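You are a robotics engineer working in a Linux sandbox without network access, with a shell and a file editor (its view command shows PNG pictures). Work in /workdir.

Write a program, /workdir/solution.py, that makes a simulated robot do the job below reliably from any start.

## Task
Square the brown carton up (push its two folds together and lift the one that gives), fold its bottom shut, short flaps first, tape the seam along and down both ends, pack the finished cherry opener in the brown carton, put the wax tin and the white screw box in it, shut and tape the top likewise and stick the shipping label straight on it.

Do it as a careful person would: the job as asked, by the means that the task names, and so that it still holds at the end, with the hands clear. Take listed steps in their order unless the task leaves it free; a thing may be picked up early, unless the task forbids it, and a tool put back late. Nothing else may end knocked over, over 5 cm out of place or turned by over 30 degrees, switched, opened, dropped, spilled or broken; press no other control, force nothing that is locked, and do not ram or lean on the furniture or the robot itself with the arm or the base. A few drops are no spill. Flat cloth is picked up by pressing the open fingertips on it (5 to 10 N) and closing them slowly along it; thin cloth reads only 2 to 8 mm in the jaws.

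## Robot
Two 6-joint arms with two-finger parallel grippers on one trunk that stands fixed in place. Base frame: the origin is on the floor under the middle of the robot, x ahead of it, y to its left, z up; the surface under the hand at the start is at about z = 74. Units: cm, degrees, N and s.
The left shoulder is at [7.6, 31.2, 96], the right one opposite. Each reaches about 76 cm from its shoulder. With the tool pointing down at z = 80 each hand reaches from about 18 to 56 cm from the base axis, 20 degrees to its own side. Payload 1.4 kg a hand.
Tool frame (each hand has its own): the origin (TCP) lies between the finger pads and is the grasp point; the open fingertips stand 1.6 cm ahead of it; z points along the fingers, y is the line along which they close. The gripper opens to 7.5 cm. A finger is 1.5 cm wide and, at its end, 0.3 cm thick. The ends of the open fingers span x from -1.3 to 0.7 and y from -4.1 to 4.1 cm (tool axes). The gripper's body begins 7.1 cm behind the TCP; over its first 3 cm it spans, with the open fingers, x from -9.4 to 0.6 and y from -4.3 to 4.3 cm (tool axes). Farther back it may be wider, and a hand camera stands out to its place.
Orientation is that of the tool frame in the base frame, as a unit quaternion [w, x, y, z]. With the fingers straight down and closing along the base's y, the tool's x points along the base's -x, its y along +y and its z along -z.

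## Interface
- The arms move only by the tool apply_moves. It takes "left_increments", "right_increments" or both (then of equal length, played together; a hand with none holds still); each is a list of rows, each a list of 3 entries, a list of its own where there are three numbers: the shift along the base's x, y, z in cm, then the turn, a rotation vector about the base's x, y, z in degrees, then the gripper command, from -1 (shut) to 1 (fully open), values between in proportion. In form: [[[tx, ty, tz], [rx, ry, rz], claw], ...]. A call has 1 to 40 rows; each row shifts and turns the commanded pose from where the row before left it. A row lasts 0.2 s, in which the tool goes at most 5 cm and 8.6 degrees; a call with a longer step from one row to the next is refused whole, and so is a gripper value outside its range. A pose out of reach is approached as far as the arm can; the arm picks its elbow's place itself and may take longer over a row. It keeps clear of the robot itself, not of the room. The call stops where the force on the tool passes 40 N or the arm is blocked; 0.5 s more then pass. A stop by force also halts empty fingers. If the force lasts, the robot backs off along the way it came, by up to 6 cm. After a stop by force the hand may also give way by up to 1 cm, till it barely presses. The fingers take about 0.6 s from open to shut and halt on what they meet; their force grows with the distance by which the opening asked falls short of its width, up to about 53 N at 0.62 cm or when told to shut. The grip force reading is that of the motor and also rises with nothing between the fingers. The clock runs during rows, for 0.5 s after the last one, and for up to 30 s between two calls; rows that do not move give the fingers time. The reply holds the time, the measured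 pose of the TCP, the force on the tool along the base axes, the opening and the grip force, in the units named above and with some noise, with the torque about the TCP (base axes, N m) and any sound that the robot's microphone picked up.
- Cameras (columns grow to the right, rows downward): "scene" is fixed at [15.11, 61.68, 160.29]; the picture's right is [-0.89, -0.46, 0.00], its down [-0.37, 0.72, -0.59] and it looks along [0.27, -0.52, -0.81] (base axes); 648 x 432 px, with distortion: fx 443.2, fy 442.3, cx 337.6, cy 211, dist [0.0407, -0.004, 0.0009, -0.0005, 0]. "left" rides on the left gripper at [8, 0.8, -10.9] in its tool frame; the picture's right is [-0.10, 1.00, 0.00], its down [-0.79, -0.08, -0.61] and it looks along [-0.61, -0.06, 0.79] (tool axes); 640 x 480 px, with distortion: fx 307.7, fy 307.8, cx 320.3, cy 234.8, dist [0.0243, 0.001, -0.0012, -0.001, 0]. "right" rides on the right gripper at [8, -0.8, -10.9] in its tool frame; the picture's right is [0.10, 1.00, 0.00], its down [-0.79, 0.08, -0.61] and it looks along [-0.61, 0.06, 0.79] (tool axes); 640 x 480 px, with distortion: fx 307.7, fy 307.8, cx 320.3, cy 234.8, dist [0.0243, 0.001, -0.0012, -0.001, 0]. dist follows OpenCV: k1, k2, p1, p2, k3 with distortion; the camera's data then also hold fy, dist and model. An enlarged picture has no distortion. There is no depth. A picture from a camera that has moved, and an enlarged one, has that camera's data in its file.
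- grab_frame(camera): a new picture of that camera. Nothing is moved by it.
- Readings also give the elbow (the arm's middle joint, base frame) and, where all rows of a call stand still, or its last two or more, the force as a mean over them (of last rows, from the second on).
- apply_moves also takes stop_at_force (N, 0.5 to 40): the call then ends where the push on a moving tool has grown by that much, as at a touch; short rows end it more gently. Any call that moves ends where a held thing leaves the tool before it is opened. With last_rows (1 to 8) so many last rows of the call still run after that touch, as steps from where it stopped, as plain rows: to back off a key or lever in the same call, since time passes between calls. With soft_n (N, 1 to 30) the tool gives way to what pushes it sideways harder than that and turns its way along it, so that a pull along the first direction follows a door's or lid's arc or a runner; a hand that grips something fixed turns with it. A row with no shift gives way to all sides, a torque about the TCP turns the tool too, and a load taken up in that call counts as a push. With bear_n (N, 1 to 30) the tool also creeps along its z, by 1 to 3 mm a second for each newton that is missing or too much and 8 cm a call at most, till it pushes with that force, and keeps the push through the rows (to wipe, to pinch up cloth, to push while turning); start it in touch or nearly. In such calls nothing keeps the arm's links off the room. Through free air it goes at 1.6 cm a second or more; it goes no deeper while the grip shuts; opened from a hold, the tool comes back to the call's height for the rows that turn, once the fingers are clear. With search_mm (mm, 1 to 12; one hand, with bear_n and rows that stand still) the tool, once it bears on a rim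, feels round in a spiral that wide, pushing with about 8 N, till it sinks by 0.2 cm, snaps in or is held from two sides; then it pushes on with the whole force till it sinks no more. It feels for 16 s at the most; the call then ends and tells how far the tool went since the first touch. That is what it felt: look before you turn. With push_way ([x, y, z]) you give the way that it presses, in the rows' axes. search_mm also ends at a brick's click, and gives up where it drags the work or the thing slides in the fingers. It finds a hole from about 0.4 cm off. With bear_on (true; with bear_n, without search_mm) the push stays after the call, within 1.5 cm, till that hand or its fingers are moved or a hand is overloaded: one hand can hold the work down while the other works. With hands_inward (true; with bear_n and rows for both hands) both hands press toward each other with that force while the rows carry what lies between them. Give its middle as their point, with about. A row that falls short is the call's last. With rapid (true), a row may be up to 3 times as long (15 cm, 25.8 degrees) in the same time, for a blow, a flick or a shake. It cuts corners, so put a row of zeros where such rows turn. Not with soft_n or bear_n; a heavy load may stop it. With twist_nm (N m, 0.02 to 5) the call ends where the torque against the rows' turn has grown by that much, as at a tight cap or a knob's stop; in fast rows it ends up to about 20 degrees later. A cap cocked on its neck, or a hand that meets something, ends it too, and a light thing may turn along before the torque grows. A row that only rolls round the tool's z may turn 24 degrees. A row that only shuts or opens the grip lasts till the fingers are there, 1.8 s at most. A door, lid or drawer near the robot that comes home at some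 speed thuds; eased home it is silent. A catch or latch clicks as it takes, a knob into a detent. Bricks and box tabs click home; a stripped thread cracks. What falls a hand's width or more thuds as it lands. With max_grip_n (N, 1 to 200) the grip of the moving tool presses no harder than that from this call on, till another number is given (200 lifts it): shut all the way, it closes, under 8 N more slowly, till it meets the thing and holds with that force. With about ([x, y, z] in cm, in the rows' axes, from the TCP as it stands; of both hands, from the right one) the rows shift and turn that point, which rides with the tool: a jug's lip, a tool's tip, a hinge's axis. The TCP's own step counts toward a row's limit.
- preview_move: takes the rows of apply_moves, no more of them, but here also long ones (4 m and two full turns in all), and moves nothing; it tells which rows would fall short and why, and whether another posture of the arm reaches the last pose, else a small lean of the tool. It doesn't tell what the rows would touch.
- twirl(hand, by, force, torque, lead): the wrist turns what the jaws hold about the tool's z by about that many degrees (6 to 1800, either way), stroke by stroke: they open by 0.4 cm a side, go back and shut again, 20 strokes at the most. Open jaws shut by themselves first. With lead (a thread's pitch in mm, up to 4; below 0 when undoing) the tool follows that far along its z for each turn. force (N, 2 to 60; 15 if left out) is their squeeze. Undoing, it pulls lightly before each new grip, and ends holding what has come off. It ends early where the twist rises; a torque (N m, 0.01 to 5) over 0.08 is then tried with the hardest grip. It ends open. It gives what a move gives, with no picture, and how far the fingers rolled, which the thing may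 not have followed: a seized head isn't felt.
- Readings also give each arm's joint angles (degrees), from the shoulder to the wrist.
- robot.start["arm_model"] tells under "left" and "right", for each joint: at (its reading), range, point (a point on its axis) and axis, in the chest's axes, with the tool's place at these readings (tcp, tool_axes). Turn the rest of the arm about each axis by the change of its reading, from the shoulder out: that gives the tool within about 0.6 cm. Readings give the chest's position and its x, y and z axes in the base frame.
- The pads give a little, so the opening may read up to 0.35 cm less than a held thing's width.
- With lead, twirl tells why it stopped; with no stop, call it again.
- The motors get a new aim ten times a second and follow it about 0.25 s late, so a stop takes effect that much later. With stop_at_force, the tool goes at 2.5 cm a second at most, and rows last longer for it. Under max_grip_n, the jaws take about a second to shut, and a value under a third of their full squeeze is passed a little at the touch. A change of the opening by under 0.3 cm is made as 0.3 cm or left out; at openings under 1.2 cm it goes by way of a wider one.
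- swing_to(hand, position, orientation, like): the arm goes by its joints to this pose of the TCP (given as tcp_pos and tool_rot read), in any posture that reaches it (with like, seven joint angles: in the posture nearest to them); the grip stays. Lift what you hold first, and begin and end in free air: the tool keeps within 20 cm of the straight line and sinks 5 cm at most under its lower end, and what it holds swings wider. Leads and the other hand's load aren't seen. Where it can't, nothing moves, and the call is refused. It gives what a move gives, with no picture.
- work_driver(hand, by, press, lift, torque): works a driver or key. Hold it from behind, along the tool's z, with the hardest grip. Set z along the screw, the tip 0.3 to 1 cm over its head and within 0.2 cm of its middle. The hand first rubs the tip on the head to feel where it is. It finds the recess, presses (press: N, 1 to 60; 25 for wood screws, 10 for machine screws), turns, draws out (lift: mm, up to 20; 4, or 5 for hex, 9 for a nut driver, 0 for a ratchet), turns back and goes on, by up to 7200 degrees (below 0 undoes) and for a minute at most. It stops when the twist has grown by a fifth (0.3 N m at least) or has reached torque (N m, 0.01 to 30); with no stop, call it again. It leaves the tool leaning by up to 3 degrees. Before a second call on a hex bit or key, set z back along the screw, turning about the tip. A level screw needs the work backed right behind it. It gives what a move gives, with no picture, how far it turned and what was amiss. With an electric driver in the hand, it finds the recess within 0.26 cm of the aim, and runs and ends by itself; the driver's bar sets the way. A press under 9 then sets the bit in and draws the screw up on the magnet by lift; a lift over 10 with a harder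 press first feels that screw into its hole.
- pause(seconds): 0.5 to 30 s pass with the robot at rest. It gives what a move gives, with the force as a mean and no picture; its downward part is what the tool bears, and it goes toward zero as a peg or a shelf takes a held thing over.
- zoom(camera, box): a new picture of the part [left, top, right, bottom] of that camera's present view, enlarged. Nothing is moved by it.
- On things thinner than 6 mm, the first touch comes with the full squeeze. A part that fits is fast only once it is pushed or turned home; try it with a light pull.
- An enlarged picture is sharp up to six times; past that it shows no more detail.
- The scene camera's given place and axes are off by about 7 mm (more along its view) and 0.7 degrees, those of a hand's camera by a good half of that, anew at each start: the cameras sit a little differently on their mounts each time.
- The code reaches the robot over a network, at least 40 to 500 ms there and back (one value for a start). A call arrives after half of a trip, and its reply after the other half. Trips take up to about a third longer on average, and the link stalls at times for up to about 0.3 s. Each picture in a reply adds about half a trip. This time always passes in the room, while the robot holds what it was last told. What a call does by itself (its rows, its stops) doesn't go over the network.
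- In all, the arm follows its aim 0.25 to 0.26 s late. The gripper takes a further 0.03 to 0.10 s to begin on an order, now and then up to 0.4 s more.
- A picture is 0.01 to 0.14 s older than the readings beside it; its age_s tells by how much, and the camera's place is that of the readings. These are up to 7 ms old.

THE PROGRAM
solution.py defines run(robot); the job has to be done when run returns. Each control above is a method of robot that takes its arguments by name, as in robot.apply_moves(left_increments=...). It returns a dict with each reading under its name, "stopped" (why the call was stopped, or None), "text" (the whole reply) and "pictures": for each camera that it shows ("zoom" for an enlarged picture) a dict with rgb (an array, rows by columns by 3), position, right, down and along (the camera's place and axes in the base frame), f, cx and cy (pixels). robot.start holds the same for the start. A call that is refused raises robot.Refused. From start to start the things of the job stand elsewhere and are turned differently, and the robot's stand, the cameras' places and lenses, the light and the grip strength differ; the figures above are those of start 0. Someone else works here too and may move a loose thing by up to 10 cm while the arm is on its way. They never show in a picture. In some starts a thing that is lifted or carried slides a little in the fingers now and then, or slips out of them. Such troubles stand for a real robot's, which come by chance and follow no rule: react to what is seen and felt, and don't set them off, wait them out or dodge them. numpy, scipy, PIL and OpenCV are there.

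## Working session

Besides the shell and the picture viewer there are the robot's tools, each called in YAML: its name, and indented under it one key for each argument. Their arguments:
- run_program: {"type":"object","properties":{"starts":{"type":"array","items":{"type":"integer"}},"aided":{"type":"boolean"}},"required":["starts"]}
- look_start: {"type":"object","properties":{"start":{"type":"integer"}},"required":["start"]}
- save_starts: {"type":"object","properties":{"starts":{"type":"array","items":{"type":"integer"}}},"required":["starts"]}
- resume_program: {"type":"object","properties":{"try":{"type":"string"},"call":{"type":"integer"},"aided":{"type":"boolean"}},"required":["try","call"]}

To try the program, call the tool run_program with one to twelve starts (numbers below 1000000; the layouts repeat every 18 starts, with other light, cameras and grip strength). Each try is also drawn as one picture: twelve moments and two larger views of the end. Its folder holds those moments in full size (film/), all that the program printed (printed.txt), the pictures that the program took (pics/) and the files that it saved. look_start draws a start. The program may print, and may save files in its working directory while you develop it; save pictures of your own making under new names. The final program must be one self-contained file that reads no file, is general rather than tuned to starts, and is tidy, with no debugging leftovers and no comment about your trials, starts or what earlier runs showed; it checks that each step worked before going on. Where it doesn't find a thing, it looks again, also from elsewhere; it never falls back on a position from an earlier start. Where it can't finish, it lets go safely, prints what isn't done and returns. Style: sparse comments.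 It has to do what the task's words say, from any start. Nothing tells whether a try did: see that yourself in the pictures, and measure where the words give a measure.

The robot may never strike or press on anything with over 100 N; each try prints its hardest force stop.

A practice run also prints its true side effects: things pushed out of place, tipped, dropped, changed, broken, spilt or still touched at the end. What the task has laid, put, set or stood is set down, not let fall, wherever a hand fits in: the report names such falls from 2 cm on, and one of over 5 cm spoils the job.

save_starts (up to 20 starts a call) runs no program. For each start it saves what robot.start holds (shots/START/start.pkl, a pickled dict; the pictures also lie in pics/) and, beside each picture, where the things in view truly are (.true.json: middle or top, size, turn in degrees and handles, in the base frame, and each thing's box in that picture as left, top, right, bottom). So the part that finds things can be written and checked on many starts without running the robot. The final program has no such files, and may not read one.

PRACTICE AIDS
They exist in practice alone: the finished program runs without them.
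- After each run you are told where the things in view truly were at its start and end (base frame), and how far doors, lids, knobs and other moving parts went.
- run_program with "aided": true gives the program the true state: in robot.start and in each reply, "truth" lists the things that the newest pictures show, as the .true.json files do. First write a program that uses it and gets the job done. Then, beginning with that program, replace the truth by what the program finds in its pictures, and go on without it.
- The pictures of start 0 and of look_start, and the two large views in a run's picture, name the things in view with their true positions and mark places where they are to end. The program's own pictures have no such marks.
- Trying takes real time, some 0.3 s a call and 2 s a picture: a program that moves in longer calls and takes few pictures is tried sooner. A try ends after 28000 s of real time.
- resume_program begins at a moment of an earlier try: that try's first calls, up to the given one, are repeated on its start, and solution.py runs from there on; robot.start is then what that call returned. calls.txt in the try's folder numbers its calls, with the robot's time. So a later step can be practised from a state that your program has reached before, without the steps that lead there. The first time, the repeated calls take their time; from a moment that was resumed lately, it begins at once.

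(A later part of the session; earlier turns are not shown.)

```bash
cd /workdir && cat src/50_eyes.py src/90_job.py
```

```text
# ---------------------------------------------------------------- looking

# Varied postures of the right arm that face the table; the left arm takes their mirror images.
SURVEY = np.array([(7, 2, 116, 60, 11, -50), (66, -11, 153, -4, -43, -75), (50, 32, 79, 60, -9, 6),
                   (64, 25, 88, 78, -21, 99), (-4, -20, 152, 37, 56, 46), (0, -38, 116, 79, 31, 26)])
UNSEEN = [block((0, 100), (-60, 60), (0, 84)), block((48, 100), (-36, 31), (0, 101)), block((27, 100), (35, 90), (0, 95)),
          block((52, 100), (38, 90), (0, 108)), block((-90, 100), (-90, -42.5), (0, 200))]


class Eyes(Motion):
    """Finds things with the hand cameras."""

    def __init__(self, robot):
        super().__init__(robot)
        for arm in self.arms:
            arm.camera = inv(arm.pose) @ View(robot.start["pictures"][arm.name]).pose
            arm.cast = np.zeros(2)
        self.place = {}

    def snap(self, arm):
        time.sleep(0.25)  # pictures are older than the readings, so let the arm come to rest
        view = View(self.robot.grab_frame(camera=arm.name)["pictures"][arm.name], arm.cast)
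        other = self.other(arm)
        view.arm, view.raw, view.opening, view.other = arm, arm.raw, arm.opening, (other.raw, other.opening)
        self.orient(view)
        return view

    def orient(self, view, show_load=False):
        """Place a view's camera and hide what the robot covers in it."""
        arm, other = view.arm, self.other(view.arm)
        hand = arm.tool(view.raw + arm.offset)
        view.pose = hand @ arm.camera
        raw, opening = view.other
        centres, radii = other.balls(raw + other.offset, opening)
        covers = np.arange(BARE_ARM if show_load else len(radii))
        if show_load and other.load:
            covers = covers[norm(centres[covers] - pos(view.pose), axis=1) < norm(pos(other.pose - view.pose)) + 2]
        view.hidden = view.rim | view.paint(placed(hand, hand_solids(view.opening)) + [PLATFORM], 4)
        view.hidden |= view.paint_balls(centres[covers], radii[covers])

    def find_fingertips(self, arm, views):
        """Set the camera's colour cast by the grey gripper, and its place by the two open fingertips."""
        arm.cast += np.median([[tone[420:, 250:390].mean() for tone in view.tones()[:2]] for view in views], 0)
        light = np.log(np.sort([view.rgb.max(2) for view in views], 0)[-3:].mean(0) + 6)
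        wedge = cv2.fillConvexPoly(np.zeros((31, 31)), np.array([(14, 13), (17, 13), (21, 30), (2, 30)]), 1)
        view, tips, rays = views[0], vec(0.35, [-4, 4], 1.6), []
        view.pose = arm.camera
        for tip, side in zip(view.project(tips), (1, -1)):
            near = tip + vec(*grid(np.arange(-60, 61), np.arange(-50, 51)))
            score = sample(cv2.filter2D(light, -1, (cv2.blur(wedge, (5, 5)) - wedge)[:, ::side]), near)
            rays.append(view.ray(np.average(near, 0, ramp(score / score.max(), 0.9, 1))))
        depths = np.linalg.lstsq(vec(-rays[0], rays[1]), tips[1] - tips[0], rcond=None)[0]
        arm.camera = at(*(tips - rays * depths[:, None]).mean(0) - pos(arm.camera)) @ arm.camera

    def calibrate(self, views):
        """Find the flat carton, and with it how each arm and camera truly stands."""
        for arm in self.arms:
            self.find_fingertips(arm, [view for view in views if view.arm is arm])
        for view in views:
            self.orient(view)
        flat, cameras = carton_solids(FLAT), [arm.camera for arm in self.arms]

        def model(x):
            for arm, camera, own in zip(self.arms, cameras, x[3:].reshape(2, -1)):
                arm.offset, arm.base, arm.camera = own[:6].copy(), at(*own[6:9]), turn(own[9:]) @ camera
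            for view in views:
                view.pose = view.arm.tool(view.raw + view.arm.offset) @ view.arm.camera
            return {brown: placed(on_table(x) @ at(z=LYING), flat)}

        place = search(views, brown, flat, TABLE, (5, 90), (-60, 50), np.arange(-44, 45, 4), count=1, cell=1.0)[0]
        spread = np.r_[4, 4, 5, np.tile([2] * 6 + [0.5] * 6, 2)]
        x, match = fit(views, model, np.r_[place, np.zeros(24)], spread, (48, 36, 24, 14, 8, 5, 4))
        if match < 0.6:
            raise Trouble("the flat carton was not found")
        for view in views:
            self.orient(view)
        return x[:3]

    def viewpoint(self, arm, points, span=(22, 34), way=EZ, cone=40, skip=()):
        """A hand pose whose camera sees some points, above the fingers, from about a given direction."""
        count, draw, points = 3000, self.random, np.atleast_2d(points)
        target = points.mean(0)
        out = unit(unit(way) + unit(draw.randn(count, 3)) * sincos(cone)[0] * draw.rand(count, 1) ** 0.4)
        eyes = target + out * draw.uniform(*span, (count, 1))
        facing = rz(np.degrees(np.arctan2(out[:, 1], out[:, 0]))) @ ry(180 + np.degrees(np.arccos(out[:, 2])))
        cameras = at(*eyes.T) @ facing @ rz(draw.uniform(0, 360, count)) @ rx(-19 if len(points) == 1 else -12)
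        poses = cameras @ inv(arm.camera)
        rating = self.rate(arm, poses, room=4)
        sight = target + (eyes - target)[:, None] * np.linspace(0.2, 1, 12)[:, None]
        for solid in [PLATFORM] + [s for name, solids in self.room.items() if name not in skip for s in solids]:
            rating[distance(sight, solid).min(1) < 1.5] *= 0.3
        x, y, z = apply(inv(cameras), points).T
        framed = ((np.abs(x) < 0.95 * z) & (np.abs(y + 0.23 * z) < 0.47 * z)).mean(0)
        merit = rating + 2 * out @ unit(way) + 4 * framed - norm(arm.solve(poses)[0] - arm.q, axis=1) / 400
        if rating.max() < 0.15:
            raise Trouble(f"the {arm.name} camera cannot be brought there")
        return poses[np.argmax(merit - 9 * (rating < 0.15))]

    def look(self, arm, target, *where, **how):
        self.travel(arm, self.viewpoint(arm, target, *where, **how))
        arm.idle = not arm.load
        return self.snap(arm)

    def note(self, name, pose):
        self.place[name] = pose
        self.room[name] = placed(pose, KINDS[name].bulk)

    def middle(self, name):
        return apply(self.place.get(name, self.place["table"]), corners(KINDS[name].bulk).mean(0))

    def locate(self, name, views, middle, reach, least=0.5):
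        """Note where a thing lies within a region of the table; False if the views do not show it there."""
        kind, known, lost = KINDS[name], self.place.get(name), name in self.place and name not in self.room
        colour, solids = next(iter(kind.looks.items()))
        colour, solids, height = kind.mark or (colour, solids, corners(solids)[:, 2].max())
        lays, under, spreads = [HERE], [name, "top", "table", "feeder", "unseen"], [(2, 2, 0, 0, 0, 10 if len(kind.yaws) > 1 else 0.5)]
        if name == "gun" and known is not None and (lost or known[2, 2] < 0.9999):  # it fell, perhaps across something
            solids, lays, under, spreads = [HANDLE], GUN_LAYS, [name, "top", "opener", "tin"], spreads + [(2, 2, 3, 8, 8, 10)]
        taken = [solid for other, parts in self.room.items() if other not in under for solid in parts]
        places = search(views, colour, solids, TABLE + height, *vec(middle[:2] - reach, middle[:2] + reach), kind.yaws, taken)
        guesses, best = [on_table(place) @ lay for place in places for lay in lays], (least, None)
        if name in self.room:
            guesses = [known] + [guess for guess in guesses if name != "gun" or norm(rotvec(guess @ inv(known))) < 70]
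        for doubt, spread in zip((0, 0.04), spreads):
            for guess in guesses:
                centre = apply(guess, corners(kind.bulk).mean(0))

                def pose(x):
                    return at(*centre + x[:3]) @ turn(x[3:]) @ at(*-centre) @ guess

                x, match = fit(views, lambda x: looks(name, pose(x)), np.zeros(6), spread, (18, 12, 8, 5, 4))
                if lost:
                    match *= ramp(np.mean(shown(views, colour, apply(pose(x), corners(kind.bulk)))[1] > 0), 0.2, 0.55)
                if match - doubt > best[0]:
                    best = match - doubt + 0.03, pose(x)
                    self.note(name, best[1])
        return best[1] is not None

    def find(self, name, arm):
        """Look at a thing's last place, then ever farther round."""
        last, views = self.middle(name), []
        spots = pos(self.place["table"]) + vec(*grid([-14, 16], [-34, 0, 34]), 2)
        for k, target in enumerate([last] * 2 + sorted(spots, key=lambda p: norm(p - last))):
            eye = arm if abs(target[1]) < 15 else self.arms[int(target[1] < 0)]
            with suppress(Trouble):
                views.append(self.look(eye, target, (22, 34) if k == 0 else (32, 48), EZ - 0.2 * k % 0.6 * EX, 50, (name, "feeder")))
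                if (k or name in self.room) and self.locate(name, views[-2:], target, 30):
                    return self.place[name]
        raise Trouble(f"the {name} was not found")

    def find_table(self, views):
        """Things cover most of the table, so start from how far its colour extends."""
        points = vec(*np.meshgrid(np.arange(5, 100, 0.5), np.arange(-70, 70, 0.5)), TABLE)
        share, count = shown(views, green, points)
        (_, right), (far, left) = np.percentile(points[share * count > 1.5, :2], (0.5, 99.5), axis=0)
        place, match = fit(views, lambda x: {green: placed(on_table(x), KINDS["table"].looks[green])},
                           (far - TABLE_HALF[0], (left + right) / 2, 0), (4, 2, 2), (30, 18, 12, 8, 5))
        if match < 0.15:
            raise Trouble("the table's edges were not found")
        self.note("table", on_table(place))

    def survey(self):
        self.room, views = {"unseen": UNSEEN, "top": [TABLE_TOP]}, []
        for arm in self.arms:
            self.rest(arm)
        for arm in self.arms:
            for q in SURVEY * vec(-arm.side, 1, 1, 1, -arm.side, -arm.side):
                self.travel(arm, arm.tool(q))
                views.append(self.snap(arm))
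            for x in (36, 64):
                views.append(self.look(arm, vec(x, 35 * arm.side - 4, TABLE), (36, 50), cone=50, skip=("unseen",)))
            self.rest(arm)
        carton = self.calibrate(views)
        self.room["carton"] = placed(on_table(carton) @ at(z=LYING), carton_solids(FLAT))
        self.find_table(views)
        found = {name: self.locate(name, views, pos(self.place["table"]), TABLE_HALF + 1, 0.45) for name in list(KINDS)[1:]}
        if found["leaflet"]:
            del self.room["unseen"]
        for name in found:
            if not found[name]:
                self.find(name, self.left)
        self.room.pop("unseen", None)
        self.room["feeder"] = placed(self.place["label"], [FEEDER])
        return carton




class Job(Labelling):
    @property
    def troubles(self):
        return Trouble, self.robot.Refused, ValueError, IndexError, cv2.error  # the last three: a picture showed nothing to fit

    def steps(self):
        return [("look round", self.look_round), ("square the carton up", self.square_up),
                ("turn its bottom up", lambda: self.turn_carton(1)),
                ("fold the bottom's short flaps", self.fold_short_flaps),
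                ("fold the bottom's long flaps", self.fold_long_flaps),
                ("tape the bottom", self.tape_seam), ("turn the carton upright", self.turn_upright),
                ("pack the opener", lambda: self.pack("opener")), ("put the tin in", lambda: self.pack("tin")),
                ("put the screw box in", lambda: self.pack("box")),
                ("fold the top's short flaps", self.fold_short_flaps),
                ("fold the top's long flaps", self.fold_long_flaps),
                ("tape the top", self.tape_seam), ("stick the label on", self.stick_label)]

    def work(self, first=0):
        steps = self.steps()
        for k in range(first, len(steps)):
            try:
                self.attempt(k, steps[k][1])
            except self.troubles as trouble:
                print(f"Stopped: {trouble}. Not done: " + "; ".join(name for name, _ in steps[k:]) + ".")
                break
        self.clear_hands()

    def clear_hands(self):
        """Set down whatever is still held and draw both arms away."""
        for arm in self.arms:
            if arm.load:
                name = arm.load.name
                spots = at(*grid(*[np.arange(-12, 13, 3)] * 2))
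                with suppress(*self.troubles):
                    if name == "gun":
                        self.bring_gun(ON_TABLE)
                    else:
                        self.put(arm, spots @ self.place[name], norm(pos(spots), axis=1) / 20)
        for arm in self.arms * 2:
            with suppress(*self.troubles):
                self.rest(arm)

    def attempt(self, k, step):
        for left in reversed(range(6)):
            try:
                return step()
            except self.troubles as trouble:
                self.back_off(trouble)
                if not left:
                    raise

    def back_off(self, trouble):
        """Stop pushing, free the empty hands, and draw each back where it is most in the clear."""
        for arm in self.arms:
            arm.relax()
            if self.has_lost(arm) or arm.load and isinstance(trouble, Slipped) and arm.opening < 0.5:
                self.lose(arm)
            if not arm.load:
                arm.width = min(arm.opening + 2, OPEN)
        with suppress(*self.troubles):
            self.move(*[arm.way(arm.goal) for arm in self.arms], step=0.5)
        for arm in self.arms:
            ways = at(*(unit(self.random.randn(200, 1, 3) + EZ) * np.c_[[1, 2.5, 4]]).transpose(2, 0, 1)) @ arm.pose
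            with suppress(*self.troubles):
                if self.rate(arm, arm.pose[None])[0] < 0.5:
                    self.move(arm.way(ways[self.rate(arm, ways, 4).sum(1).argmax()]), step=1)
                self.anchor(arm)


def run(robot):
    Job(robot).work()
```

```bash
cd /workdir && cat src/60_carton.py
```

```text
# ---------------------------------------------------------------- the carton

WORK_SPOT = vec(37, 0)
RISE = {1: HIGH / 2 + FLAP, 0: LYING, -1: HIGH / 2 + BOARD}  # by quarter turns: bottom up, lying, upright
SHEAR, FLAPS, LONG_FLAPS, SHORT_FLAPS = 3, [4, 5, 6, 7], [4, 6], [5, 7]
FORK = 2.0  # with one fingertip on the table, this opening sets the other level with the raised fold


def lean(arm, pitch, inward, camera=1):
    """A hand set by its fingertips, leaning in from its own side, the camera outside (1) or inside (-1)."""
    return ry(pitch) @ rz(-arm.side * inward) @ ry(90) @ rz(90 * arm.side * camera) @ BY_TIP


def lower_fold(shear, x):
    return at(x, (LONG + WIDE * sincos(shear)[1]) / 2)


def edge_points(solids):
    ends = np.vstack([corners([solid])[solid.edges] for solid in solids])
    points = np.linspace(ends[:, 0], ends[:, 1], 7).reshape(-1, 3)
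    return points[np.unique(np.round(points / 1.5), axis=0, return_index=True)[1]]


class Carton(Eyes):
    """Shapes and turns the carton. Its state: x, y, yaw, shear, and the four flaps of the end in work."""

    def __init__(self, robot):
        super().__init__(robot)
        self.state, self.turns, self.sealed, self.packed, self.doubted = None, 0, False, {}, None

    def look_round(self):
        self.state = np.r_[self.survey(), FLAT, np.zeros(4)]

    def shape(self, shear, flaps):
        return carton_solids(shear, *(([90] * 4, flaps) if self.sealed else (flaps, [0] * 4)))

    def standing(self, state, turns):
        return placed(on_table(state) @ at(z=RISE[turns]) @ ry(90 * turns), self.shape(state[SHEAR], state[FLAPS]))

    def note_carton(self, part=slice(0), value=0):
        self.state[part] = value
        self.room["carton"] = self.standing(self.state, self.turns)
        for name, pose in self.packed.items():
            self.room["carton"] += placed(on_table(self.state) @ pose, KINDS[name].bulk)

    @property
    def mouth(self):
        """The middle of the upper end, at the long flaps' hinges."""
        return on_table(self.state) @ at(z=RISE[self.turns] + HIGH / 2)

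    def long_flap(self, side):
        return 5 + side * self.turns

    def flap_angle(self, views, solids, flap, expected):
        """The angle at which a flap's rim lies best on the edges of brown patches."""
        own, end, length = solids[3 * (flap - 4) + 1 + self.sealed], 2 * self.sealed - 1, (LONG, WIDE)[flap % 2]
        rim = np.vstack([vec(FLAP, np.linspace(0.8, length - 0.8, 20)), vec(*grid(np.linspace(3, 7.6, 6), (0.15, length - 0.15)))])
        angles = np.arange(-6, 103, 3)
        rim, face = (apply(own.frame @ ry(end * (expected - angles)), vec(end * p[:, 0], p[:, 1], 0))
                     for p in (rim, np.clip(rim, 0.8, (FLAP - 0.7, length - 0.8))))
        total, count = 0, 0
        for view in views:
            uv, eye = view.project(rim), pos(view.pose)
            seen = (sample(view.hidden, uv, 1.0) == 0) & (norm(rim - eye, axis=2) > 15)
            seen &= ~np.any([behind(rim, eye, solid) for solid in solids if solid is not own], 0)
            total += (seen * sample(view.edges(), uv) * sample(brown(*view.tones()), view.project(face))).sum(1)
            count += seen.sum(1)
        shut = 0.6 * (angles == 90) * (expected > 75)  # a shut flap shows hardly any rim
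        score = np.maximum(total / np.maximum(count, 12), shut) + 0.1 * ramp(np.abs(angles - expected), 16, 8)
        weight = ramp(score - score.max(), -0.15, 0) * (np.abs(angles - angles[score.argmax()]) < 10)
        return weight @ angles / weight.sum()

    def fit_carton(self, views, state, turns, flaps=(), shear=2, reaches=(36, 24, 14, 8, 5, 4)):
        """The state that fits the views best, and the match. Each camera may wobble a little."""
        cameras = [view.pose for view in views]
        inside = [block((-7.5, 7.5), (-14, 14), (1, HIGH))] if turns else []

        def model(x):
            for view, camera, wobble in zip(views, cameras, x[8:].reshape(-1, 3)):
                view.pose = camera @ at(z=-30) @ turn(wobble) @ at(z=30)
            return {brown: self.standing(x, turns) + placed(on_table(x), inside)}

        wobbles = np.tile((0.25, 0.25, 0.4), len(views))
        spread = np.r_[3, 3, 8, shear, np.ones(4), wobbles]
        x, match = fit(views, model, np.r_[state, 0 * wobbles], spread, reaches)
        if len(flaps):
            x[flaps] = [self.flap_angle(views, model(x)[brown], flap, x[flap]) for flap in flaps]
            x, match = fit(views, model, np.r_[x[:8], 0 * wobbles], spread, reaches[1:])
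        model(np.r_[state, 0 * wobbles])
        return x[:8], match

    def see_carton(self, flaps=(), shears=(), tipped=False, glances=()):
        """Measure the carton and the flaps named, and return the views. It may have other shears, or have tipped."""
        eyes = [arm for arm in self.arms if not arm.load] * 2
        sides = [turns for turns in RISE if tipped and turns != self.turns and (self.sealed or turns >= 0)]
        guesses = [(np.r_[self.state[:3] + shift, shear, self.state[FLAPS]], turns)
                   for shift in sorted(vec(*grid([0, -8, 8], [0, -8, 8], [0, -30, 30])), key=norm)
                   for turns in (self.turns, *sides) for shear in (self.state[SHEAR], *shears)]
        for span, count, least in (((32, 46), len(guesses) // 3, 0.72), ((40, 55), len(guesses), 0.58)):
            views = [self.look(arm, corners(self.room["carton"]), span, vec(x, 0.6 * arm.side, 0.9), 30, ("carton",))
                     for arm, x in zip(eyes, (0, -0.45))] + list(glances)
            best = (0,)
            for k, (state, turns) in enumerate(guesses[:count]):
                if best[0] < 0.75:
                    state, match = self.fit_carton(views, state, turns, flaps, 15 if shears else 1 if self.sealed else 4)
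                    best = max(best, (match - 0.05 * (turns != self.turns) - 0.02 * (k > 0), state, turns), key=lambda b: b[0])
            if best[0] > least:
                _, self.state, self.turns = best
                self.note_carton()
                return views
        raise Trouble("the carton was not found")

    def confirm_carton(self):
        """A last glance from where the hands hover. A doubt that a full look has laid to rest is not raised again."""
        views = [self.snap(arm) for arm in self.arms if not arm.load]
        state, match = self.fit_carton(views, self.state, self.turns, reaches=(30, 16, 10, 7))
        doubted, self.doubted = self.doubted, None
        if (match < 0.4 or norm(state[:2] - self.state[:2]) > 2.3) and (doubted is None or norm(doubted - self.state[:2]) > 1):
            self.doubted = self.state[:2].copy()
            raise Trouble("the carton is not where it was")

    def gap(self, points, skip=("carton",)):
        """The least gap between each stack of points and what stands on or over the table."""
        solids = [PLATFORM] + [s for name, parts in self.room.items() if name not in ("top", *skip) for s in parts]
        return np.min([distance(points, solid).min(-1) for solid in solids], 0)

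    def footing(self, spots):
        """By how much the standing carton would keep within the table's near edge at each spot."""
        return apply(inv(self.place["table"]), spots)[..., 0] + TABLE_HALF[0] - LYING

    def fold_pose(self, arm, frame, shear, gap=0, fork=FORK):
        """The left fingertips on the lower fold, which is the frame's origin; the right ones on the fold that rises."""
        if arm is self.left:
            slant = np.interp(shear, (20, 95, 120), (22, 35, 58))
            return frame @ at(0, 0.3 + gap, 0.15 + 0.7 * ramp(shear, 25, 50)) @ rx(-slant) @ DOWN @ BY_TIP
        s, c = sincos(shear)
        fold = frame @ at(0, -LONG - WIDE * c - gap, BOARD + WIDE * s - (0 if fork else 0.7))
        return fold @ rx(np.interp(shear, (12, 110), (21, 50)) if fork else 5) @ DOWN @ BY_TIP @ at(y=-fork / 2 - 0.3)

    def rate_folds(self, frames, shears, fork=FORK):
        return np.min([self.rate(arm, self.fold_pose(arm, frames[:, None], vec(*shears), 0.9, fork), 1.5,
                                 skip=("carton", "arms", "top"), width=width) for arm, width in zip(self.arms, (0, fork))], (0, 2))

    def along_folds(self, spots, shears, fork=FORK):
        """How well the hands can work the folds at each spot, and where along them; near their ends a finger may slip off."""
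        xs = vec(-5, -4, -2.5, 0, 2.5, 4, 5)
        merits = np.array([self.rate_folds(spots @ lower_fold(shears[0], x), shears, fork) - 0.3 * (x / 5) ** 4 for x in xs])
        return merits.max(0), xs[merits.argmax(0)]

    def pinch(self, frames, shear, force, press=0, gap=0):
        s, c = sincos(shear)
        push = unit(vec(0, LONG + WIDE * c, -WIDE * s)) * vec(force)
        self.move(self.left.way(self.fold_pose(self.left, frames, shear, gap), vec(0, -push[..., 1], -press)),
                  self.right.way(self.fold_pose(self.right, frames, shear, gap, self.right.width),
                                 push - vec(0, 0, press * ramp(shear, 10, 4))), step=0.8)

    def take_folds(self, shear, fork, x):
        """Set the fingertips against both folds; returns the lower fold's frame."""
        frame = on_table(self.state) @ lower_fold(shear, x)
        for arm, width in zip(self.arms, (0, fork)):
            self.travel(arm, at(z=7) @ self.fold_pose(arm, frame, shear, 0.9, fork), width)
        self.confirm_carton()
        self.pinch(frame, shear, 0, 3, 0.9)
        if max((arm.pose - arm.goal)[2, 3] for arm in self.arms) > 0.9:
            raise Trouble("a fingertip came down on something")
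        self.pinch(frame @ at(y=0.9), shear, vec(0, 7), 3)
        return frame @ at(y=0.9)

    def leave_folds(self, frame, shear, x):
        self.note_carton(slice(4), (*pos(frame @ inv(lower_fold(shear, x)))[:2], yaw(frame), shear))
        self.move(*[arm.way(at(0, arm.side, [1, 3]) @ arm.goal) for arm in self.arms])

    def square_up(self):
        shears = FLAT, 30, 60, 88
        self.see_carton(shears=shears)
        if self.state[SHEAR] < 7:
            self.slide_flat()
        if self.state[SHEAR] < 81:
            self.bend_walls(FLAT if self.state[SHEAR] < 7 else self.state[SHEAR])
            self.see_carton(shears=shears)
        if self.state[SHEAR] < 81:
            raise Trouble("the carton is not square")

    def slide_flat(self):
        """Bring the flat carton to where there is room to raise it."""
        spots = on_table(np.c_[self.state[:3], grid(np.arange(29, 44), self.state[1] + np.arange(-10, 11), np.arange(-8, 9, 4))])
        x = self.along_folds(spots[:1], [FLAT], 0)[1][0]
        sweep = edge_points(sum((placed(at(0, y, LYING), carton_solids(shear)) for y, shear in ((0, FLAT), (-4, FLAT), (WIDE / 2, 90))), []))
        merit = np.min([self.along_folds(spots, (FLAT, 30, 60))[0], self.rate_folds(spots @ lower_fold(FLAT, x), [FLAT], 0) + 0.3,
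                        self.gap(apply(spots, sweep)) / 2, self.footing(pos(spots))], 0)
        k = np.argmax(merit - (norm(pos(spots)[:, :2] - (WORK_SPOT[0], self.state[1]), axis=1) + np.abs(yaw(spots))) / 50)
        if merit[0] < merit[k] - 0.2:
            first, last = self.take_folds(FLAT, 0, x), spots[k] @ lower_fold(FLAT, x)
            self.pinch(at(z=[0.7, 0.7, 0, 0]) @ [first, last, last, last], FLAT, vec(7, 7, 7, 0))
            self.leave_folds(last, FLAT, x)
            self.see_carton(shears=[30])

    def bend_walls(self, shear):
        """Push the two folds together, lift the one that gives, and bend the walls past square, since they spring back."""
        x = self.along_folds(on_table(self.state)[None], (shear, 30, 60))[1][0]
        frame = self.take_folds(shear, FORK, x)
        squeeze = (10, 20, 35, 60, 130), (20, 14, 9, 7, 5)
        angles = np.linspace(shear, max(shear, 45), 14)
        self.pinch(frame, angles, np.interp(angles, *squeeze), 2 * ramp(angles, 35, 15))
        if not -4.5 < norm(pos(self.left.pose - self.right.pose)) - norm(pos(self.left.goal - self.right.goal)) < 2.2:
            self.pinch(frame, angles[::-1], 6)
            raise Trouble("the folds did not give")

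        shifts = np.arange(-14.0, 1)
        merit = np.minimum(self.rate_folds(at(y=shifts) @ frame, [130]), self.rate_folds(at(0, shifts, 3) @ frame, [86]))
        shift = shifts[np.argmax(merit - np.abs(frame[1, 3] - LONG / 2 + shifts - WORK_SPOT[1]) / 25)]
        angles = np.linspace(angles[-1], 127, 20)
        frames = at(y=shift * ramp(angles, angles[0], 108)) @ frame
        self.pinch(frames, angles, np.interp(angles, *squeeze))
        self.pause(7)
        self.pinch(frames[-1], vec(116, 106, 96, 86), vec(4, 3, 2, 0))
        self.leave_folds(frames[-1], 88, x)

    def best_spot(self, near, turns):
        """The nearest spot that leaves room round the square carton."""
        shifts = vec(*grid(np.arange(-8, 9, 0.5), np.arange(-4, 5)), 0)
        spots, points = vec(*near[:2], 0) + shifts, edge_points(self.standing(np.r_[0, 0, 0, 90, self.state[FLAPS]], turns))
        room = np.minimum(self.gap(points + spots[:, None]), 2 * self.footing(spots))
        return spots[np.argmax(np.minimum(room, 3) - 0.1 * norm(shifts, axis=1))]

    def centre_carton(self, within=2.5):
        self.slide_carton(self.best_spot(WORK_SPOT, self.turns), within)

    def slide_carton(self, spot, within):
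        if norm(spot[:2] - self.state[:2]) > within or abs(self.state[2]) > 2.5 * within:
            self.carry(spot, self.turns)

    def turning_spots(self, near, turns):
        """Where the next quarter turn is best begun and ended."""
        best = (-9,)
        for spot in [near] + sorted(vec(*grid([34, 37, 40], [-6, -3, 0, 3])), key=lambda p: norm(p - WORK_SPOT)):
            if best[0] < 0.55:
                ends = self.best_spot(spot, self.turns), self.best_spot(spot, turns)
                best = max(best, (self.plan_carry(*ends, turns)[0], ends), key=lambda b: b[0])
        return best[1]

    def turn_carton(self, turns):
        self.see_carton(tipped=True)
        while self.turns != turns:
            wanted = self.turns + np.sign(turns - self.turns)
            start, end = self.turning_spots(self.state, wanted)
            if self.plan_carry(self.state[:3], end, wanted)[0] < 0.4:
                self.slide_carton(start, 1)
            self.carry(end, wanted)
            if self.turns != wanted:
                raise Trouble("the carton did not turn over")

    def turn_upright(self):
        self.sealed = True
        self.note_carton(FLAPS, 0)
        self.turn_carton(-1)

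    def plan_carry(self, start, end, turns):
        """How well both open hands can take the carton from spot to spot with at most a quarter turn, and their ways."""
        turning = turns - self.turns
        shares = vec(0, 0, 0.25, 0.5, 0.75, 1, 1)
        tilts, points = ry(90 * (self.turns + turning * shares)), edge_points(self.shape(90, self.state[FLAPS]))
        lift = vec(0, 2, 2, 2, 2, 2, 0) * abs(turning)
        path = on_table((start + np.outer(shares, end - start)).T) @ at(z=lift - apply(tilts, points)[..., 2].min(1)) @ tilts
        shifts = np.arange(-6, 6.1, 0.5)[:, None]
        gaps = np.minimum(self.gap(apply(at(shifts * (lift > 0)) @ path, points)), 2.5)
        shifts = shifts[(gaps - 0.1 * np.abs(shifts)).argmax(0), 0]
        path = at(shifts) @ path @ inv(tilts[3]) @ at(z=2.5 if turning else 1)

        path = path[[0, 0, 0, 1, 2, 3, 4, 5, 6, 6, 6]]
        apart, squeeze = np.r_[2, np.zeros(9), 2], np.r_[0, 0, np.ones(7), 0, 0]
        pitch, inward, camera = grid(np.arange(50, 101, 5), (50, 56, 63, 72), (-1, 1))
        rating, ways = gaps.max(0).min() / 1.5, []
        for arm in self.arms:
            options = path @ at(y=arm.side * (LONG / 2 + 0.6 + apart)) @ lean(arm, pitch, inward + 2 * camera, camera)[:, None]
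            push = squeeze[:, None] * (0.7 * EZ - 8 * arm.side * path[:, :3, 1])
            own, k = self.best(arm, options, push=push, skip=("carton", "arms"), width=OPEN)
            rating, ways = min(rating, own), ways + [(arm, options[k], push)]
        return rating, ways

    def carry(self, spot, turns):
        rating, ways = self.plan_carry(self.state[:3], spot, turns)
        if rating < -0.3:
            raise Trouble("there is no room to take hold of the carton")
        for arm, poses, _ in ways:
            self.travel(arm, poses[0], OPEN)
        self.confirm_carton()
        self.settle(*self.arms, within=0.3)
        self.move(*[arm.way(poses, push) for arm, poses, push in ways], step=1.0, spin=4)
        self.turns, tipped = turns, turns != self.turns
        self.note_carton(slice(3), spot)
        self.see_carton(tipped=tipped)

    def fold_short_flaps(self):
        """Both at once, and far past level, since they spring back."""
        self.see_carton(SHORT_FLAPS)
        self.centre_carton()
        angles = np.r_[-15:165:10, 166]
        s, c = sincos(angles)
        ways = []
        for arm in self.arms:
            tips = at(0, arm.side * (LONG / 2 - 6 * s + 0.5 * c), 6 * c + 0.5 * s - 0.3)
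            ways.append(self.mouth @ tips @ lean(arm, 85, np.interp(angles, (0, 60, 100, 135, 180), (50, 40, 30, 15, -3))))
            self.travel(arm, ways[-1][0], 0)
        self.confirm_carton()
        self.move(*[arm.way(way, along(self.mouth, vec(0, -2 * arm.side * c, -2 * s))) for arm, way in zip(self.arms, ways)], step=1.3)
        self.pause(6)
        self.move(*[arm.way(way[angles > 30][::-1]) for arm, way in zip(self.arms, ways)])
        self.note_carton(SHORT_FLAPS, 92)
        self.move(*[arm.way(at(0, 4 * arm.side, 2) @ arm.goal) for arm in self.arms])
        self.see_carton(SHORT_FLAPS)
        if self.state[SHORT_FLAPS].min() < 82:
            raise Trouble("a short flap stands up")

    def fold_long_flaps(self):
        self.see_carton(LONG_FLAPS)
        for side in (1, -1):
            flap = self.long_flap(side)
            if self.state[flap] < 42:
                self.centre_carton()
                self.crease(side, max(self.state[flap], 0))
                self.see_carton([flap])
            if self.state[flap] < 42:
                raise Trouble("a long flap stands up")

    def crease(self, side, angle):
        """Fold the near (-1) or far (1) long flap with one hand, while the other props the opposite wall."""
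        (arm, prop), hinge = self.arms[::-side], self.mouth @ at(side * LYING)

        def on_flap(angle, gap=0.3):
            (s, c), radius = sincos(angle), np.interp(angle, (45, 90), (6.4, 5.2))
            return hinge @ at(side * (gap * c - radius * s), 0, radius * c + gap * s), along(hinge, vec(-side * c, 0, -s))

        tips, normals = on_flap(np.r_[angle, np.linspace(angle, 90, 7), 90], np.r_[4.3, [0.3] * 7, 7])
        overhang, slant = grid(np.arange(0, 41, 5), np.arange(25, 46, 5))
        hands, cost = lean(arm, 90 - side * overhang, slant), (np.abs(overhang - 30) + np.abs(slant - 35)) / 60
        push = normals * np.c_[[0, 6, *[10] * 6, 0]]
        hand = hands[self.choose(arm, tips @ hands[:, None], cost, push=push, skip=("carton", "arms"), width=0)]
        hold = self.prop_poses(prop, -side, push * (-1, -1, 0), arm.aimed_balls(tips @ hand, push))
        self.travel(prop, hold[0], 0)
        self.travel(arm, tips[0] @ hand, 0)
        self.confirm_carton()
        self.settle(*self.arms, within=0.3)

        def press(angle, force):
            tip, normal = on_flap(angle)
            self.move(arm.way(tip @ hand, force * normal), prop.way(hold[1], force * normal * (-1, -1, 0)), step=0.9)
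            x, _, z = apply(inv(hinge) @ arm.pose, TIP)
            return np.degrees(np.arctan2(-side * x, z)) + 3

        force, angle = 6, press(angle, 2.5)
        for _ in range(24):  # the crease gives all at once, so push no harder than it takes to keep it going
            last, angle = angle, press(min(angle + 12, 90), force)
            force = min(force + min(0.08 * (10 - angle + last), 0.7), 13)
            if angle > 75:
                press(90, 9)
                self.pause(10)
                break
        self.move(arm.way(on_flap(min(angle, 90), 7)[0] @ hand), prop.way(hold[0]))
        self.note_carton(self.long_flap(side), 0.62 * min(angle, 84))

    def prop_poses(self, arm, side, push, balls):
        """Before and on the near or far wall, clear of the other arm's balls at each push."""
        pitch, slant, roll = grid(np.arange(30, 111, 10), np.arange(15, 76, 10), np.arange(0, 181, 30))
        spots = self.mouth @ at(side * (LYING + vec(2.5, 0.5)), 0, -1.5)
        options = spots @ (lean(arm, pitch, slant) @ at(*TIP) @ rz(-arm.side * roll) @ BY_TIP)[:, None]
        apart = ball_gap(*arm.aimed_balls(options[:, 1:], push), *balls).min(1)
        return options[self.choose(arm, options, np.maximum(0.5 - apart, 0), push=-8 * side * EX, skip=("arms",), width=0, touch=("carton",), room=1)]
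```

```bash
cd /workdir && cat src/70_hands.py src/75_tape.py
```

```text
# ---------------------------------------------------------------- carrying

ROLL_BALLS = vec(*sincos(np.arange(0, 360, 60)), 0, 0) * 3.2 + (-10.6, 5.95, GUN_RISE, 2.9)
GUN_BALLS = np.vstack([(0, 0, 1.4, 1.4), (0, 0, 4.4, 1.4), (-3, 2.5, GUN_RISE, 2.9), vec([-18, -21, -24, -28], HANDLE_Y, GUN_RISE, 1.7), ROLL_BALLS])
OPENER_BALLS = np.vstack([vec(*(OPENER_SIDE * (1, s) - 0.95 * unit(OPENER_SIDE ** 3 * (1, 8 * s))).T, 0.95, 0.95) for s in (1, 0, -1)])

# For each thing: the widths where it is held, the grip, its weight, the centre of that, and balls that cover it.
Heft = namedtuple("Heft", "widths grip weight centre balls")
HEFTS = {
    "gun": Heft([2.2, 3.7], 200, 4.0, vec(-12, 4.5, 2.6), GUN_BALLS),
    "opener": Heft([3.7], 200, 3.5, vec(-3, 0, 1.2), OPENER_BALLS),
    "tin": Heft([5.0], 20, 0.4, EZ, vec(*sincos(np.arange(0, 360, 60)), 0, 0) * 1.5 + (0, 0, 1.1, 1.1)),
    "label": Heft([0], 200, 0, LABEL_RISE * EZ, vec(*grid((-2, 1.5, 4.7), (-2.8, 2.8)), LABEL_RISE, 1)),
    "box": Heft([4.0, 6.4], 15, 0.3, EZ, vec(*grid((-1.8, 0, 1.8), (-1, 1)), 1, 1)),
}
APPROACH, REACH_IN = at(z=[-6, 0]), at(z=[-7, 0])


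class Hands(Carton):
    """Picks things up, hands them over and sets them down."""

    def grasp(self, arm, name):
        heft = HEFTS[name]
        self.settle(arm)
        self.grip(arm, 0, heft.grip)
        if not heft.widths[0] - 0.6 < arm.opening < heft.widths[-1] + 0.6:
            raise Trouble(f"the {name} is not between the fingers")

    def hold(self, arm, name, grip):
        arm.load = Load(name, inv(grip), *HEFTS[name][2:])
        self.room.pop(name, None)

    def lose(self, arm):
        """Note the spot under the hand as the first to search."""
        name, arm.load = arm.load.name, None
        if name != "label":
            self.place[name] = at(*(pos(arm.pose) - self.middle(name))[:2]) @ self.place[name]

    def take(self, reply):
        super().take(reply)
        for arm in self.arms:
            if self.has_lost(arm):
                raise Slipped(f"the {arm.load.name} slipped")

    @staticmethod
    def has_lost(arm):
        return arm.load and arm.opening < HEFTS[arm.load.name].widths[0] - 0.8

    def rate_grips(self, arm, name, poses, width=OPEN):
        ways = poses[..., None, :, :] @ APPROACH
        return merit_of(self.rate(arm, ways, 1.5, skip=("arms", name), width=width, touch=("top",)).min(-1))

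    def pick(self, arm, name, grips, cost, width):
        """Take a thing by the best of some grips, which are poses in its frame."""
        steady = False
        for tries in range(5):
            ways = (self.place[name] @ grips)[:, None] @ APPROACH
            near = (norm(pos(ways[:, 0] - arm.goal), axis=1) < 2) & (norm(rotvec(ways[:, 0] @ inv(arm.goal)), axis=1) < 12)
            k = self.choose(arm, ways, cost - 0.3 * near, width=width, skip=("arms",), touch=("top", name), room=1.5)
            if tries and near[k]:
                break
            self.travel(arm, ways[k], width)
            last = self.middle(name)
            if not self.locate(name, [self.snap(arm)], last, 18) and not steady:
                self.find(name, arm)
                steady = norm(self.middle(name) - last) < 1.5
        else:
            raise Trouble(f"the {name} does not keep its place")
        self.move(arm.way(ways[k]))
        self.grasp(arm, name)
        self.hold(arm, name, grips[k])
        self.shift(arm, 4 * EZ, step=0.7)

    def let_go(self, arm, width):
        name, pose = arm.load.name, arm.pose @ arm.load.pose
        arm.load = None
        self.move(arm.way(arm.goal), step=0.5)
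        arm.relax()
        self.grip(arm, width)
        self.note(name, on_table((*pos(pose)[:2], yaw(pose))))

    def put(self, arm, places, cost=0):
        """Set the load down on the table, at the best of some places."""
        ways = at(z=[4, 1, -0.2]) @ places[:, None] @ inv(arm.load.pose)
        way = ways[self.choose(arm, ways, cost, skip=("arms",), touch=("top",), room=1.5)]
        self.travel(arm, way)
        self.settle(arm)
        self.move(arm.way(way), step=0.7)
        self.let_go(arm, min(arm.opening + 2.5, OPEN))
        self.move(arm.way(arm.goal @ APPROACH[0]))
        arm.idle = True

    def see_load(self, arm, views):
        """Measure how the load lies in the hand."""
        load, hand = arm.load, arm.pose
        for view in views:
            self.orient(view, show_load=True)
        looks = KINDS[load.name].looks
        if load.name == "gun":
            from_above = all((inv(hand @ load.pose) @ view.pose)[2, 3] > 12 for view in views)
            looks = {blue: [HANDLE] + [HUB] * from_above, orange: [ROLL, LEADER, ROLLER]}

        def pose(x):
            return at(*x[:3]) @ turn(x[3:]) @ load.pose

        def model(x):
            return {colour: placed(hand @ pose(x), parts) for colour, parts in looks.items()}

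        best = 0.33
        for slide, swing in zip(*grid((0, -3, 3), (0, -15, 15, -35, 35))):
            if best < 0.45:
                x, match = fit(views, model, vec(slide, 0, 0, 0, swing, 0), (1, 0.5, 0.7, 1.5, 6, 2), (40, 24, 14, 8, 5, 4))
                match -= 0.1 * bool(slide or swing)
                if match > best:
                    best, arm.load = match, load._replace(pose=pose(x))
        if arm.load is load:
            raise Slipped(f"the {load.name} was not seen in the hand")

    def meeting(self, giver, grip, places):
        """The best of some places for the other hand to take the load by a grip: its merit, the grip and the place."""
        taker = self.other(giver)
        self.hold(taker, giver.load.name, grip)
        ways = [(arm, places[:, None] @ inv(arm.load.pose) @ REACH_IN) for arm in self.arms]
        rating = np.min([self.rate(arm, way, 4, skip=("arms",)) for arm, way in ways], (0, 2))
        good = np.argsort(rating)[-200:]
        postures = [(arm, arm.solve(way[good, 1])[0]) for arm, way in ways]
        (left, radii), (right, _) = (arm.balls(q, 6) for arm, q in postures)
        apart = [ball_gap(a[:, :FOREARM_END], radii[:FOREARM_END], b, radii) / 3 for a, b in ((left, right), (right, left))]
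        merit = np.min([rating[good], *apart], 0) - sum(norm(q - arm.q, axis=1) for arm, q in postures) / 2000
        taker.load = None
        return merit.max(), grip, places[good[merit.argmax()]]

    def hand_over(self, giver, places, grips):
        taker, name = self.other(giver), giver.load.name
        _, grip, place = max((self.meeting(giver, grip, places) for grip in grips), key=lambda option: option[0])
        self.travel(giver, place @ inv(giver.load.pose))
        self.travel(taker, place @ grip @ REACH_IN[0], 6)
        self.see_load(giver, [self.snap(taker)])
        self.move(taker.way(giver.pose @ giver.load.pose @ grip @ REACH_IN), step=1.5)
        self.grasp(taker, name)
        if min(abs(taker.opening - width) for width in HEFTS[name].widths) > 0.45:
            raise Trouble("the fingers shut on those of the other hand")
        self.hold(taker, name, grip)
        giver.load = None
        self.move(giver.way(giver.goal), taker.way(taker.goal), step=0.7, batch=3)
        self.grip(giver, 6)
        self.move(giver.way(giver.goal @ REACH_IN[0]), step=1.5)
        giver.idle = True


# ---------------------------------------------------------------- taping

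def handle_grips(x, side, tilt=0, spin=0):
    return at(x, HANDLE_Y, GUN_RISE) @ rx(side) @ ry(tilt) @ rz(spin)


def both_fit(a, b):
    """Whether two hands can hold the handle by these grips and open, without their wrists twisting too far."""
    wide, shut = hand_balls(6), hand_balls(2.2)
    gaps = [ball_gap(apply(a, one[:, :3]), one[:, 3], apply(b, other[:, :3]), other[:, 3])
            for one, other in ((wide, shut), (shut, wide), (shut, shut))]
    alike = (a * b).sum(-2)
    return (np.min(gaps, 0) > 0.8) & ((alike[..., 0] > -0.85) | (alike[..., 2] < -0.4))


# The gun goes from the table to the right hand, to the left hand, and the other way round to the right hand again.
ON_TABLE, LIFTED, FOR_LEFT, FOR_RIGHT, AWRY = range(5)
GUN_GRIPS = {LIFTED: at(z=-0.6) @ handle_grips(-22, 180, 0, 180), FOR_LEFT: handle_grips(-26.6, 0), FOR_RIGHT: handle_grips(-18.8, 180)}

# Stations of one strip, up an end wall and along the seam: outward from the middle, and upward from the hinges.
STRIP = np.vstack([vec(LONG / 2 + BOARD, [-5.3, -3.1, -0.9]), vec([11.6, 8.9, 6.2, 3.5, 0.8, -2], BOARD / 2)])
ON_WALL, HELD_BY_TAPE = 3, 6
ROLLER_RADIUS, ROLLER_FORCE = 1.2, 5.5
HANGING = ry(90) @ at(z=-GUN_RISE)


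class Tape(Hands):
    """Tapes a seam in two overlapping strips: each hand does its own end, while the other holds the flaps down."""

    def __init__(self, robot):
        super().__init__(robot)
        self.gun_home, self.gun_in_use, self.bare = HERE, False, {}

    @property
    def gun_stage(self):
        for stage, arm in zip(GUN_GRIPS, (self.right, self.left, self.right)):
            if arm.load and norm(pos(arm.load.pose @ GUN_GRIPS[stage])) < 3 and norm(rotvec(arm.load.pose @ GUN_GRIPS[stage])) < 45:
                return stage
        return AWRY if self.left.load or self.right.load else ON_TABLE

    @staticmethod
    def lifting_grips():
        ahead, up, tilt = grid((0, 0.5, 1, 1.5, 2), (0, 0.5, 1, 1.4), np.arange(0, 25, 3))
        return at(ahead, 0, up) @ GUN_GRIPS[LIFTED] @ ry(tilt), np.abs(ahead - 0.5) / 20 + up / 3 + tilt / 60

    def lift_gun(self):
        """With the right hand in the usual way if that can be done, else with either hand in any way."""
        x, side, askew, tilt, spin = grid((-22.5, -24), np.arange(0, 360, 90), (0, -12, 12), np.arange(-30, 41, 10), (0, 180))
        odd = handle_grips(x, side + askew, tilt, spin) @ at(z=-0.3), 2.5 + np.abs(askew) / 30 + np.abs(tilt) / 80 - (x + 22.5) / 5, 5.8
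        options = [(self.right, *self.lifting_grips(), 4.8), (self.right, *odd), (self.left, *odd)]
        merits = [(self.rate_grips(arm, "gun", self.place["gun"] @ grips, width) - cost).max() for arm, grips, cost, width in options]
        arm, *how = options[np.argmax(merits)]
        self.pick(arm, "gun", *how)

    def gun_places(self):
        """Where the gun may be put back, and what each place costs."""
        x, y, spin = grid((0, 1, 2), (-1, 0, 1, 3), (0, -12, 12))
        return at(x, y) @ self.gun_home @ at(*GUN_MIDDLE) @ rz(spin) @ at(*-GUN_MIDDLE), norm(vec(x, y, spin / 5), axis=1) / 5

    def grip_for(self, stage):
        """The grip for a stage; the right hand's first one must let it lay the gun back."""
        if stage != LIFTED:
            return GUN_GRIPS[stage]
        (grips, cost), (places, far) = self.lifting_grips(), self.gun_places()
        return grips[np.argmax((self.rate_grips(self.right, "gun", places @ grips[:, None], 4.8) - far).max(1) - cost)]

    def righting_grips(self, giver):
        """The other hand's grips that lead to a usual one in the fewest passes."""
        grips, hand = handle_grips(*grid((-18.8, -22.5, -26.6), np.arange(0, 360, 90), (0, 40, 90), (0, 180))), hand_balls(6)
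        grips = grips[ball_gap(apply(grips, hand[:, :3]), hand[:, 3], ROLL_BALLS[:, :3], ROLL_BALLS[:, 3]) > 1]
        grips = np.array([*GUN_GRIPS.values(), *grips[(grips[:, 0, 2] < 0.9) | (grips[:, 0, 3] < -26)], inv(giver.load.pose)])
        fits, passes = both_fit(grips[:, None], grips), np.full((2, len(grips)), 9)
        passes[[1, 0, 1], [0, 1, 2]] = 0
        for _ in range(3):
            passes = np.minimum(passes, np.where(fits, passes[::-1, None] + 1, 9).min(2))
        passes = np.where(fits[-1], passes[int(giver is self.left)], 99)
        return grips[passes == passes.min()]

    def bring_gun(self, stage):
        for _ in range(9):
            if self.gun_stage == stage:
                return
            giver, then = self.left if self.left.load else self.right, self.gun_stage + np.sign(stage - self.gun_stage)
            if self.gun_stage == ON_TABLE:
                self.lift_gun()
            elif self.gun_stage == AWRY:
                self.hand_over(giver, self.meeting_places((18, -10, 104, 0, -15, 0), (36, 10, 124, 360, 90, 360)), self.righting_grips(giver))
            elif then == ON_TABLE:
                self.put(giver, *self.gun_places())
            else:
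                self.hand_over(giver, self.meeting_places((14, 0, 110, -8, -15, 90), (30, 6, 124, 24, 95, 90)), [self.grip_for(then)])
        raise Trouble("the tape gun could not be brought into the right grip")

    def meeting_places(self, low, high):
        x, y, z, swing, pitch, roll = self.random.uniform(low, high, (4000, 6)).T
        return at(x, y, z) @ rz(swing) @ ry(pitch) @ rx(roll) @ inv(handle_grips(-23, 0))

    def hold(self, arm, name, grip):
        if name == "gun" and not self.gun_in_use:
            self.gun_home, self.gun_in_use = self.place[name] if self.gun_astray() else self.gun_home, True
        super().hold(arm, name, grip)

    def gun_astray(self):
        moved = inv(self.gun_home) @ self.place["gun"]
        return norm(apply(moved, GUN_MIDDLE) - GUN_MIDDLE) > 4.3 or norm(rotvec(moved)) > 24

    def see_tape(self):
        """Note which stations of the two strips are no more orange than the card beside them."""
        ends = [self.look(arm, apply(self.mouth, vec([-7, 7, 0, 0], arm.side * vec(15, 15, 15, -3), [0, 0, -7, 0])), (24, 36),
                          vec(-0.1, arm.side, 0.9), 25, ("carton",)) for arm in self.arms]
        views = self.see_carton(LONG_FLAPS, glances=ends)
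        for arm, end in zip(self.arms, ends):
            points = apply(self.mouth, vec(np.c_[[-1, 1, -5, 5]], arm.side * STRIP[:, 0], np.maximum(STRIP[:, 1], -4.8)))
            votes = 0
            for view in views:
                tone, seen = shown([view], lambda red, yellow, bright: red + yellow, points)
                seen[:, :ON_WALL] *= view is end
                votes += (seen[:2] * seen[2:] * np.clip(tone[:2] - tone[2:] - 0.12, -0.12, 0.3)).sum(0)
            self.bare[arm.name] = (votes < 0) | (self.state[LONG_FLAPS].min() < 75)

    def make_room_to_tape(self):
        spots = np.c_[self.state[:3], grid(np.arange(31, 43), np.arange(-4, 7, 2), (0, 5))]
        moved = on_table(spots) @ inv(on_table(self.state))
        merit = np.minimum(self.gap(apply(moved, edge_points(self.room["carton"]))) / 2, self.footing(spots.T) / 1.5).clip(max=1)
        for arm, stage in zip(self.arms, (FOR_LEFT, FOR_RIGHT)):
            way = self.gun_poses(arm, 0, *STRIP.T, np.arange(len(STRIP)) < ON_WALL, 1) @ GUN_GRIPS[stage]
            way = np.concatenate([way, at(z=11) @ way[-1:], at(z=-3) @ way[::3]])
            merit = np.minimum(merit, self.rate(arm, moved[:, None] @ way, skip=("arms", "carton")).min(1))
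        for k in np.argsort(norm(spots.T - (*WORK_SPOT, 0), axis=1) / 50 - merit):
            if merit[0] > min(merit[k] - 0.2, 0.6):
                return
            if self.plan_carry(self.state[:3], spots[:, k], self.turns)[0] > 0.2:
                return self.carry(spots[:, k], self.turns)

    def tape_seam(self):
        if self.gun_stage == ON_TABLE:
            if "gun" not in self.room:
                self.find("gun", self.right)
            self.see_tape()
            self.make_room_to_tape()
        for arm, stage in zip(self.arms, (FOR_LEFT, FOR_RIGHT)):
            if self.bare[arm.name][:-1].any():
                self.bring_gun(stage)
                self.lay_strip(arm)
        if self.gun_astray():
            self.bring_gun(FOR_LEFT)
        self.bring_gun(ON_TABLE)
        self.find("gun", self.right)
        self.see_tape()
        if self.gun_astray():
            raise Trouble("the tape gun is not back in its place")
        if any(bare[:-1].any() for bare in self.bare.values()):
            raise Trouble("the seam is not taped all along")
        self.gun_in_use = False

    def gun_poses(self, arm, aside, out, up, on_wall, gap):
        """The gun with its roller over points of the carton; on_wall is 1 on the end wall and 0 on top."""
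        spots = vec(aside, out, up) + vec(0, on_wall, np.logical_not(on_wall)) * (vec(gap) + ROLLER_RADIUS)
        tilt = np.where(on_wall, -4, 10 - 3 * np.asarray(gap))
        return self.mouth @ at(spots[..., 0]) @ rz(90 - 90 * arm.side) @ at(0, *spots.T[1:]) @ rx(tilt) @ HANGING

    def roller_way(self, arm, aside, out, up, on_wall, gap=0, force=0, drag=0):
        push = along(self.mouth, -vec(0, arm.side * np.maximum(on_wall, drag), np.logical_not(on_wall)) * vec(force))
        return arm.way(self.gun_poses(arm, aside, out, up, on_wall, gap) @ inv(arm.load.pose), push, apply(arm.load.pose, GUN_RISE * EZ))

    def holder_poses(self, arm, out, up):
        return self.mouth @ at(0, arm.side * np.asarray(out), up) @ lean(arm, 90, 38)

    def rips(self, *ways):
        """Follow ways with the roller; whether tape was heard to come off the roll."""
        self.heard = ""
        for way in ways:
            self.move(way, step=0.7)
        return "rip" in self.heard

    def lay_strip(self, arm):
        holder, bare = self.other(arm), self.bare[arm.name]
        self.travel(arm, self.gun_poses(arm, 0, 18, 4, 1, 0) @ inv(arm.load.pose))
        self.see_carton(LONG_FLAPS)
        roll = corners(placed(arm.pose @ arm.load.pose, [ROLL]))
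        self.see_load(arm, [self.look(holder, roll, (22, 36), vec(x * arm.side, holder.side, 0.3), 20, ("carton",)) for x in (0.15, 0.7)])
        self.travel(holder, self.holder_poses(holder, 4, 8), 6.2)
        self.settle(holder)
        self.move(holder.way(self.holder_poses(holder, 4, [4, 2, 0.3]), np.outer([1, 8, 16], -EZ)), step=0.8)

        aside = 0
        self.move(self.roller_way(arm, aside, STRIP[0, 0], [3, STRIP[0, 1]], 1, 1.5))
        self.settle(arm)
        for k, station in enumerate(STRIP):
            on_wall = int(k < ON_WALL)
            first = station if k == 0 else vec(14, station[1]) if k == ON_WALL else STRIP[k - 1]
            if k == ON_WALL:
                self.move(self.roller_way(arm, aside, [STRIP[0, 0]] * 2 + [14], [-0.5, 2.4, 0], [1, 1, 0], [0, 0.2, 1.2]), step=0.7)
                self.settle(arm)
            if k == HELD_BY_TAPE:
                self.move(holder.way(self.holder_poses(holder, [4, 19], [4, 5])))
                self.note_carton(FLAPS, 90)
            land = [self.roller_way(arm, aside, *first, on_wall, 0, [0, ROLLER_FORCE])] * (k in (0, ON_WALL))
            if not self.rips(*land, self.roller_way(arm, aside, *station, on_wall, 0, ROLLER_FORCE, 0.1)) and bare[k]:
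                aside = self.seek_seam(arm, aside, first, station, on_wall)
            bare[k] = False
        self.bare[holder.name][-2:] = False
        self.move(self.roller_way(arm, aside, *STRIP[-1], 0, [0, 11]), step=1.2)
        holder.idle = True

    def seek_seam(self, arm, aside, first, last, on_wall):
        """Roll a stretch again, farther and farther to each side, till the tape takes."""
        stretch = np.array([last, last, first, first, first, last]).T
        for offset in aside + vec(1, -1, 2, -2) * (-1 if aside > 0 else 1):
            if self.rips(self.roller_way(arm, offset, *stretch, on_wall, vec(0, 1, 1, 0, 0, 0), vec(0, 0, 0, 0, 1, 1) * (ROLLER_FORCE + 1))):
                return offset
        return aside
```

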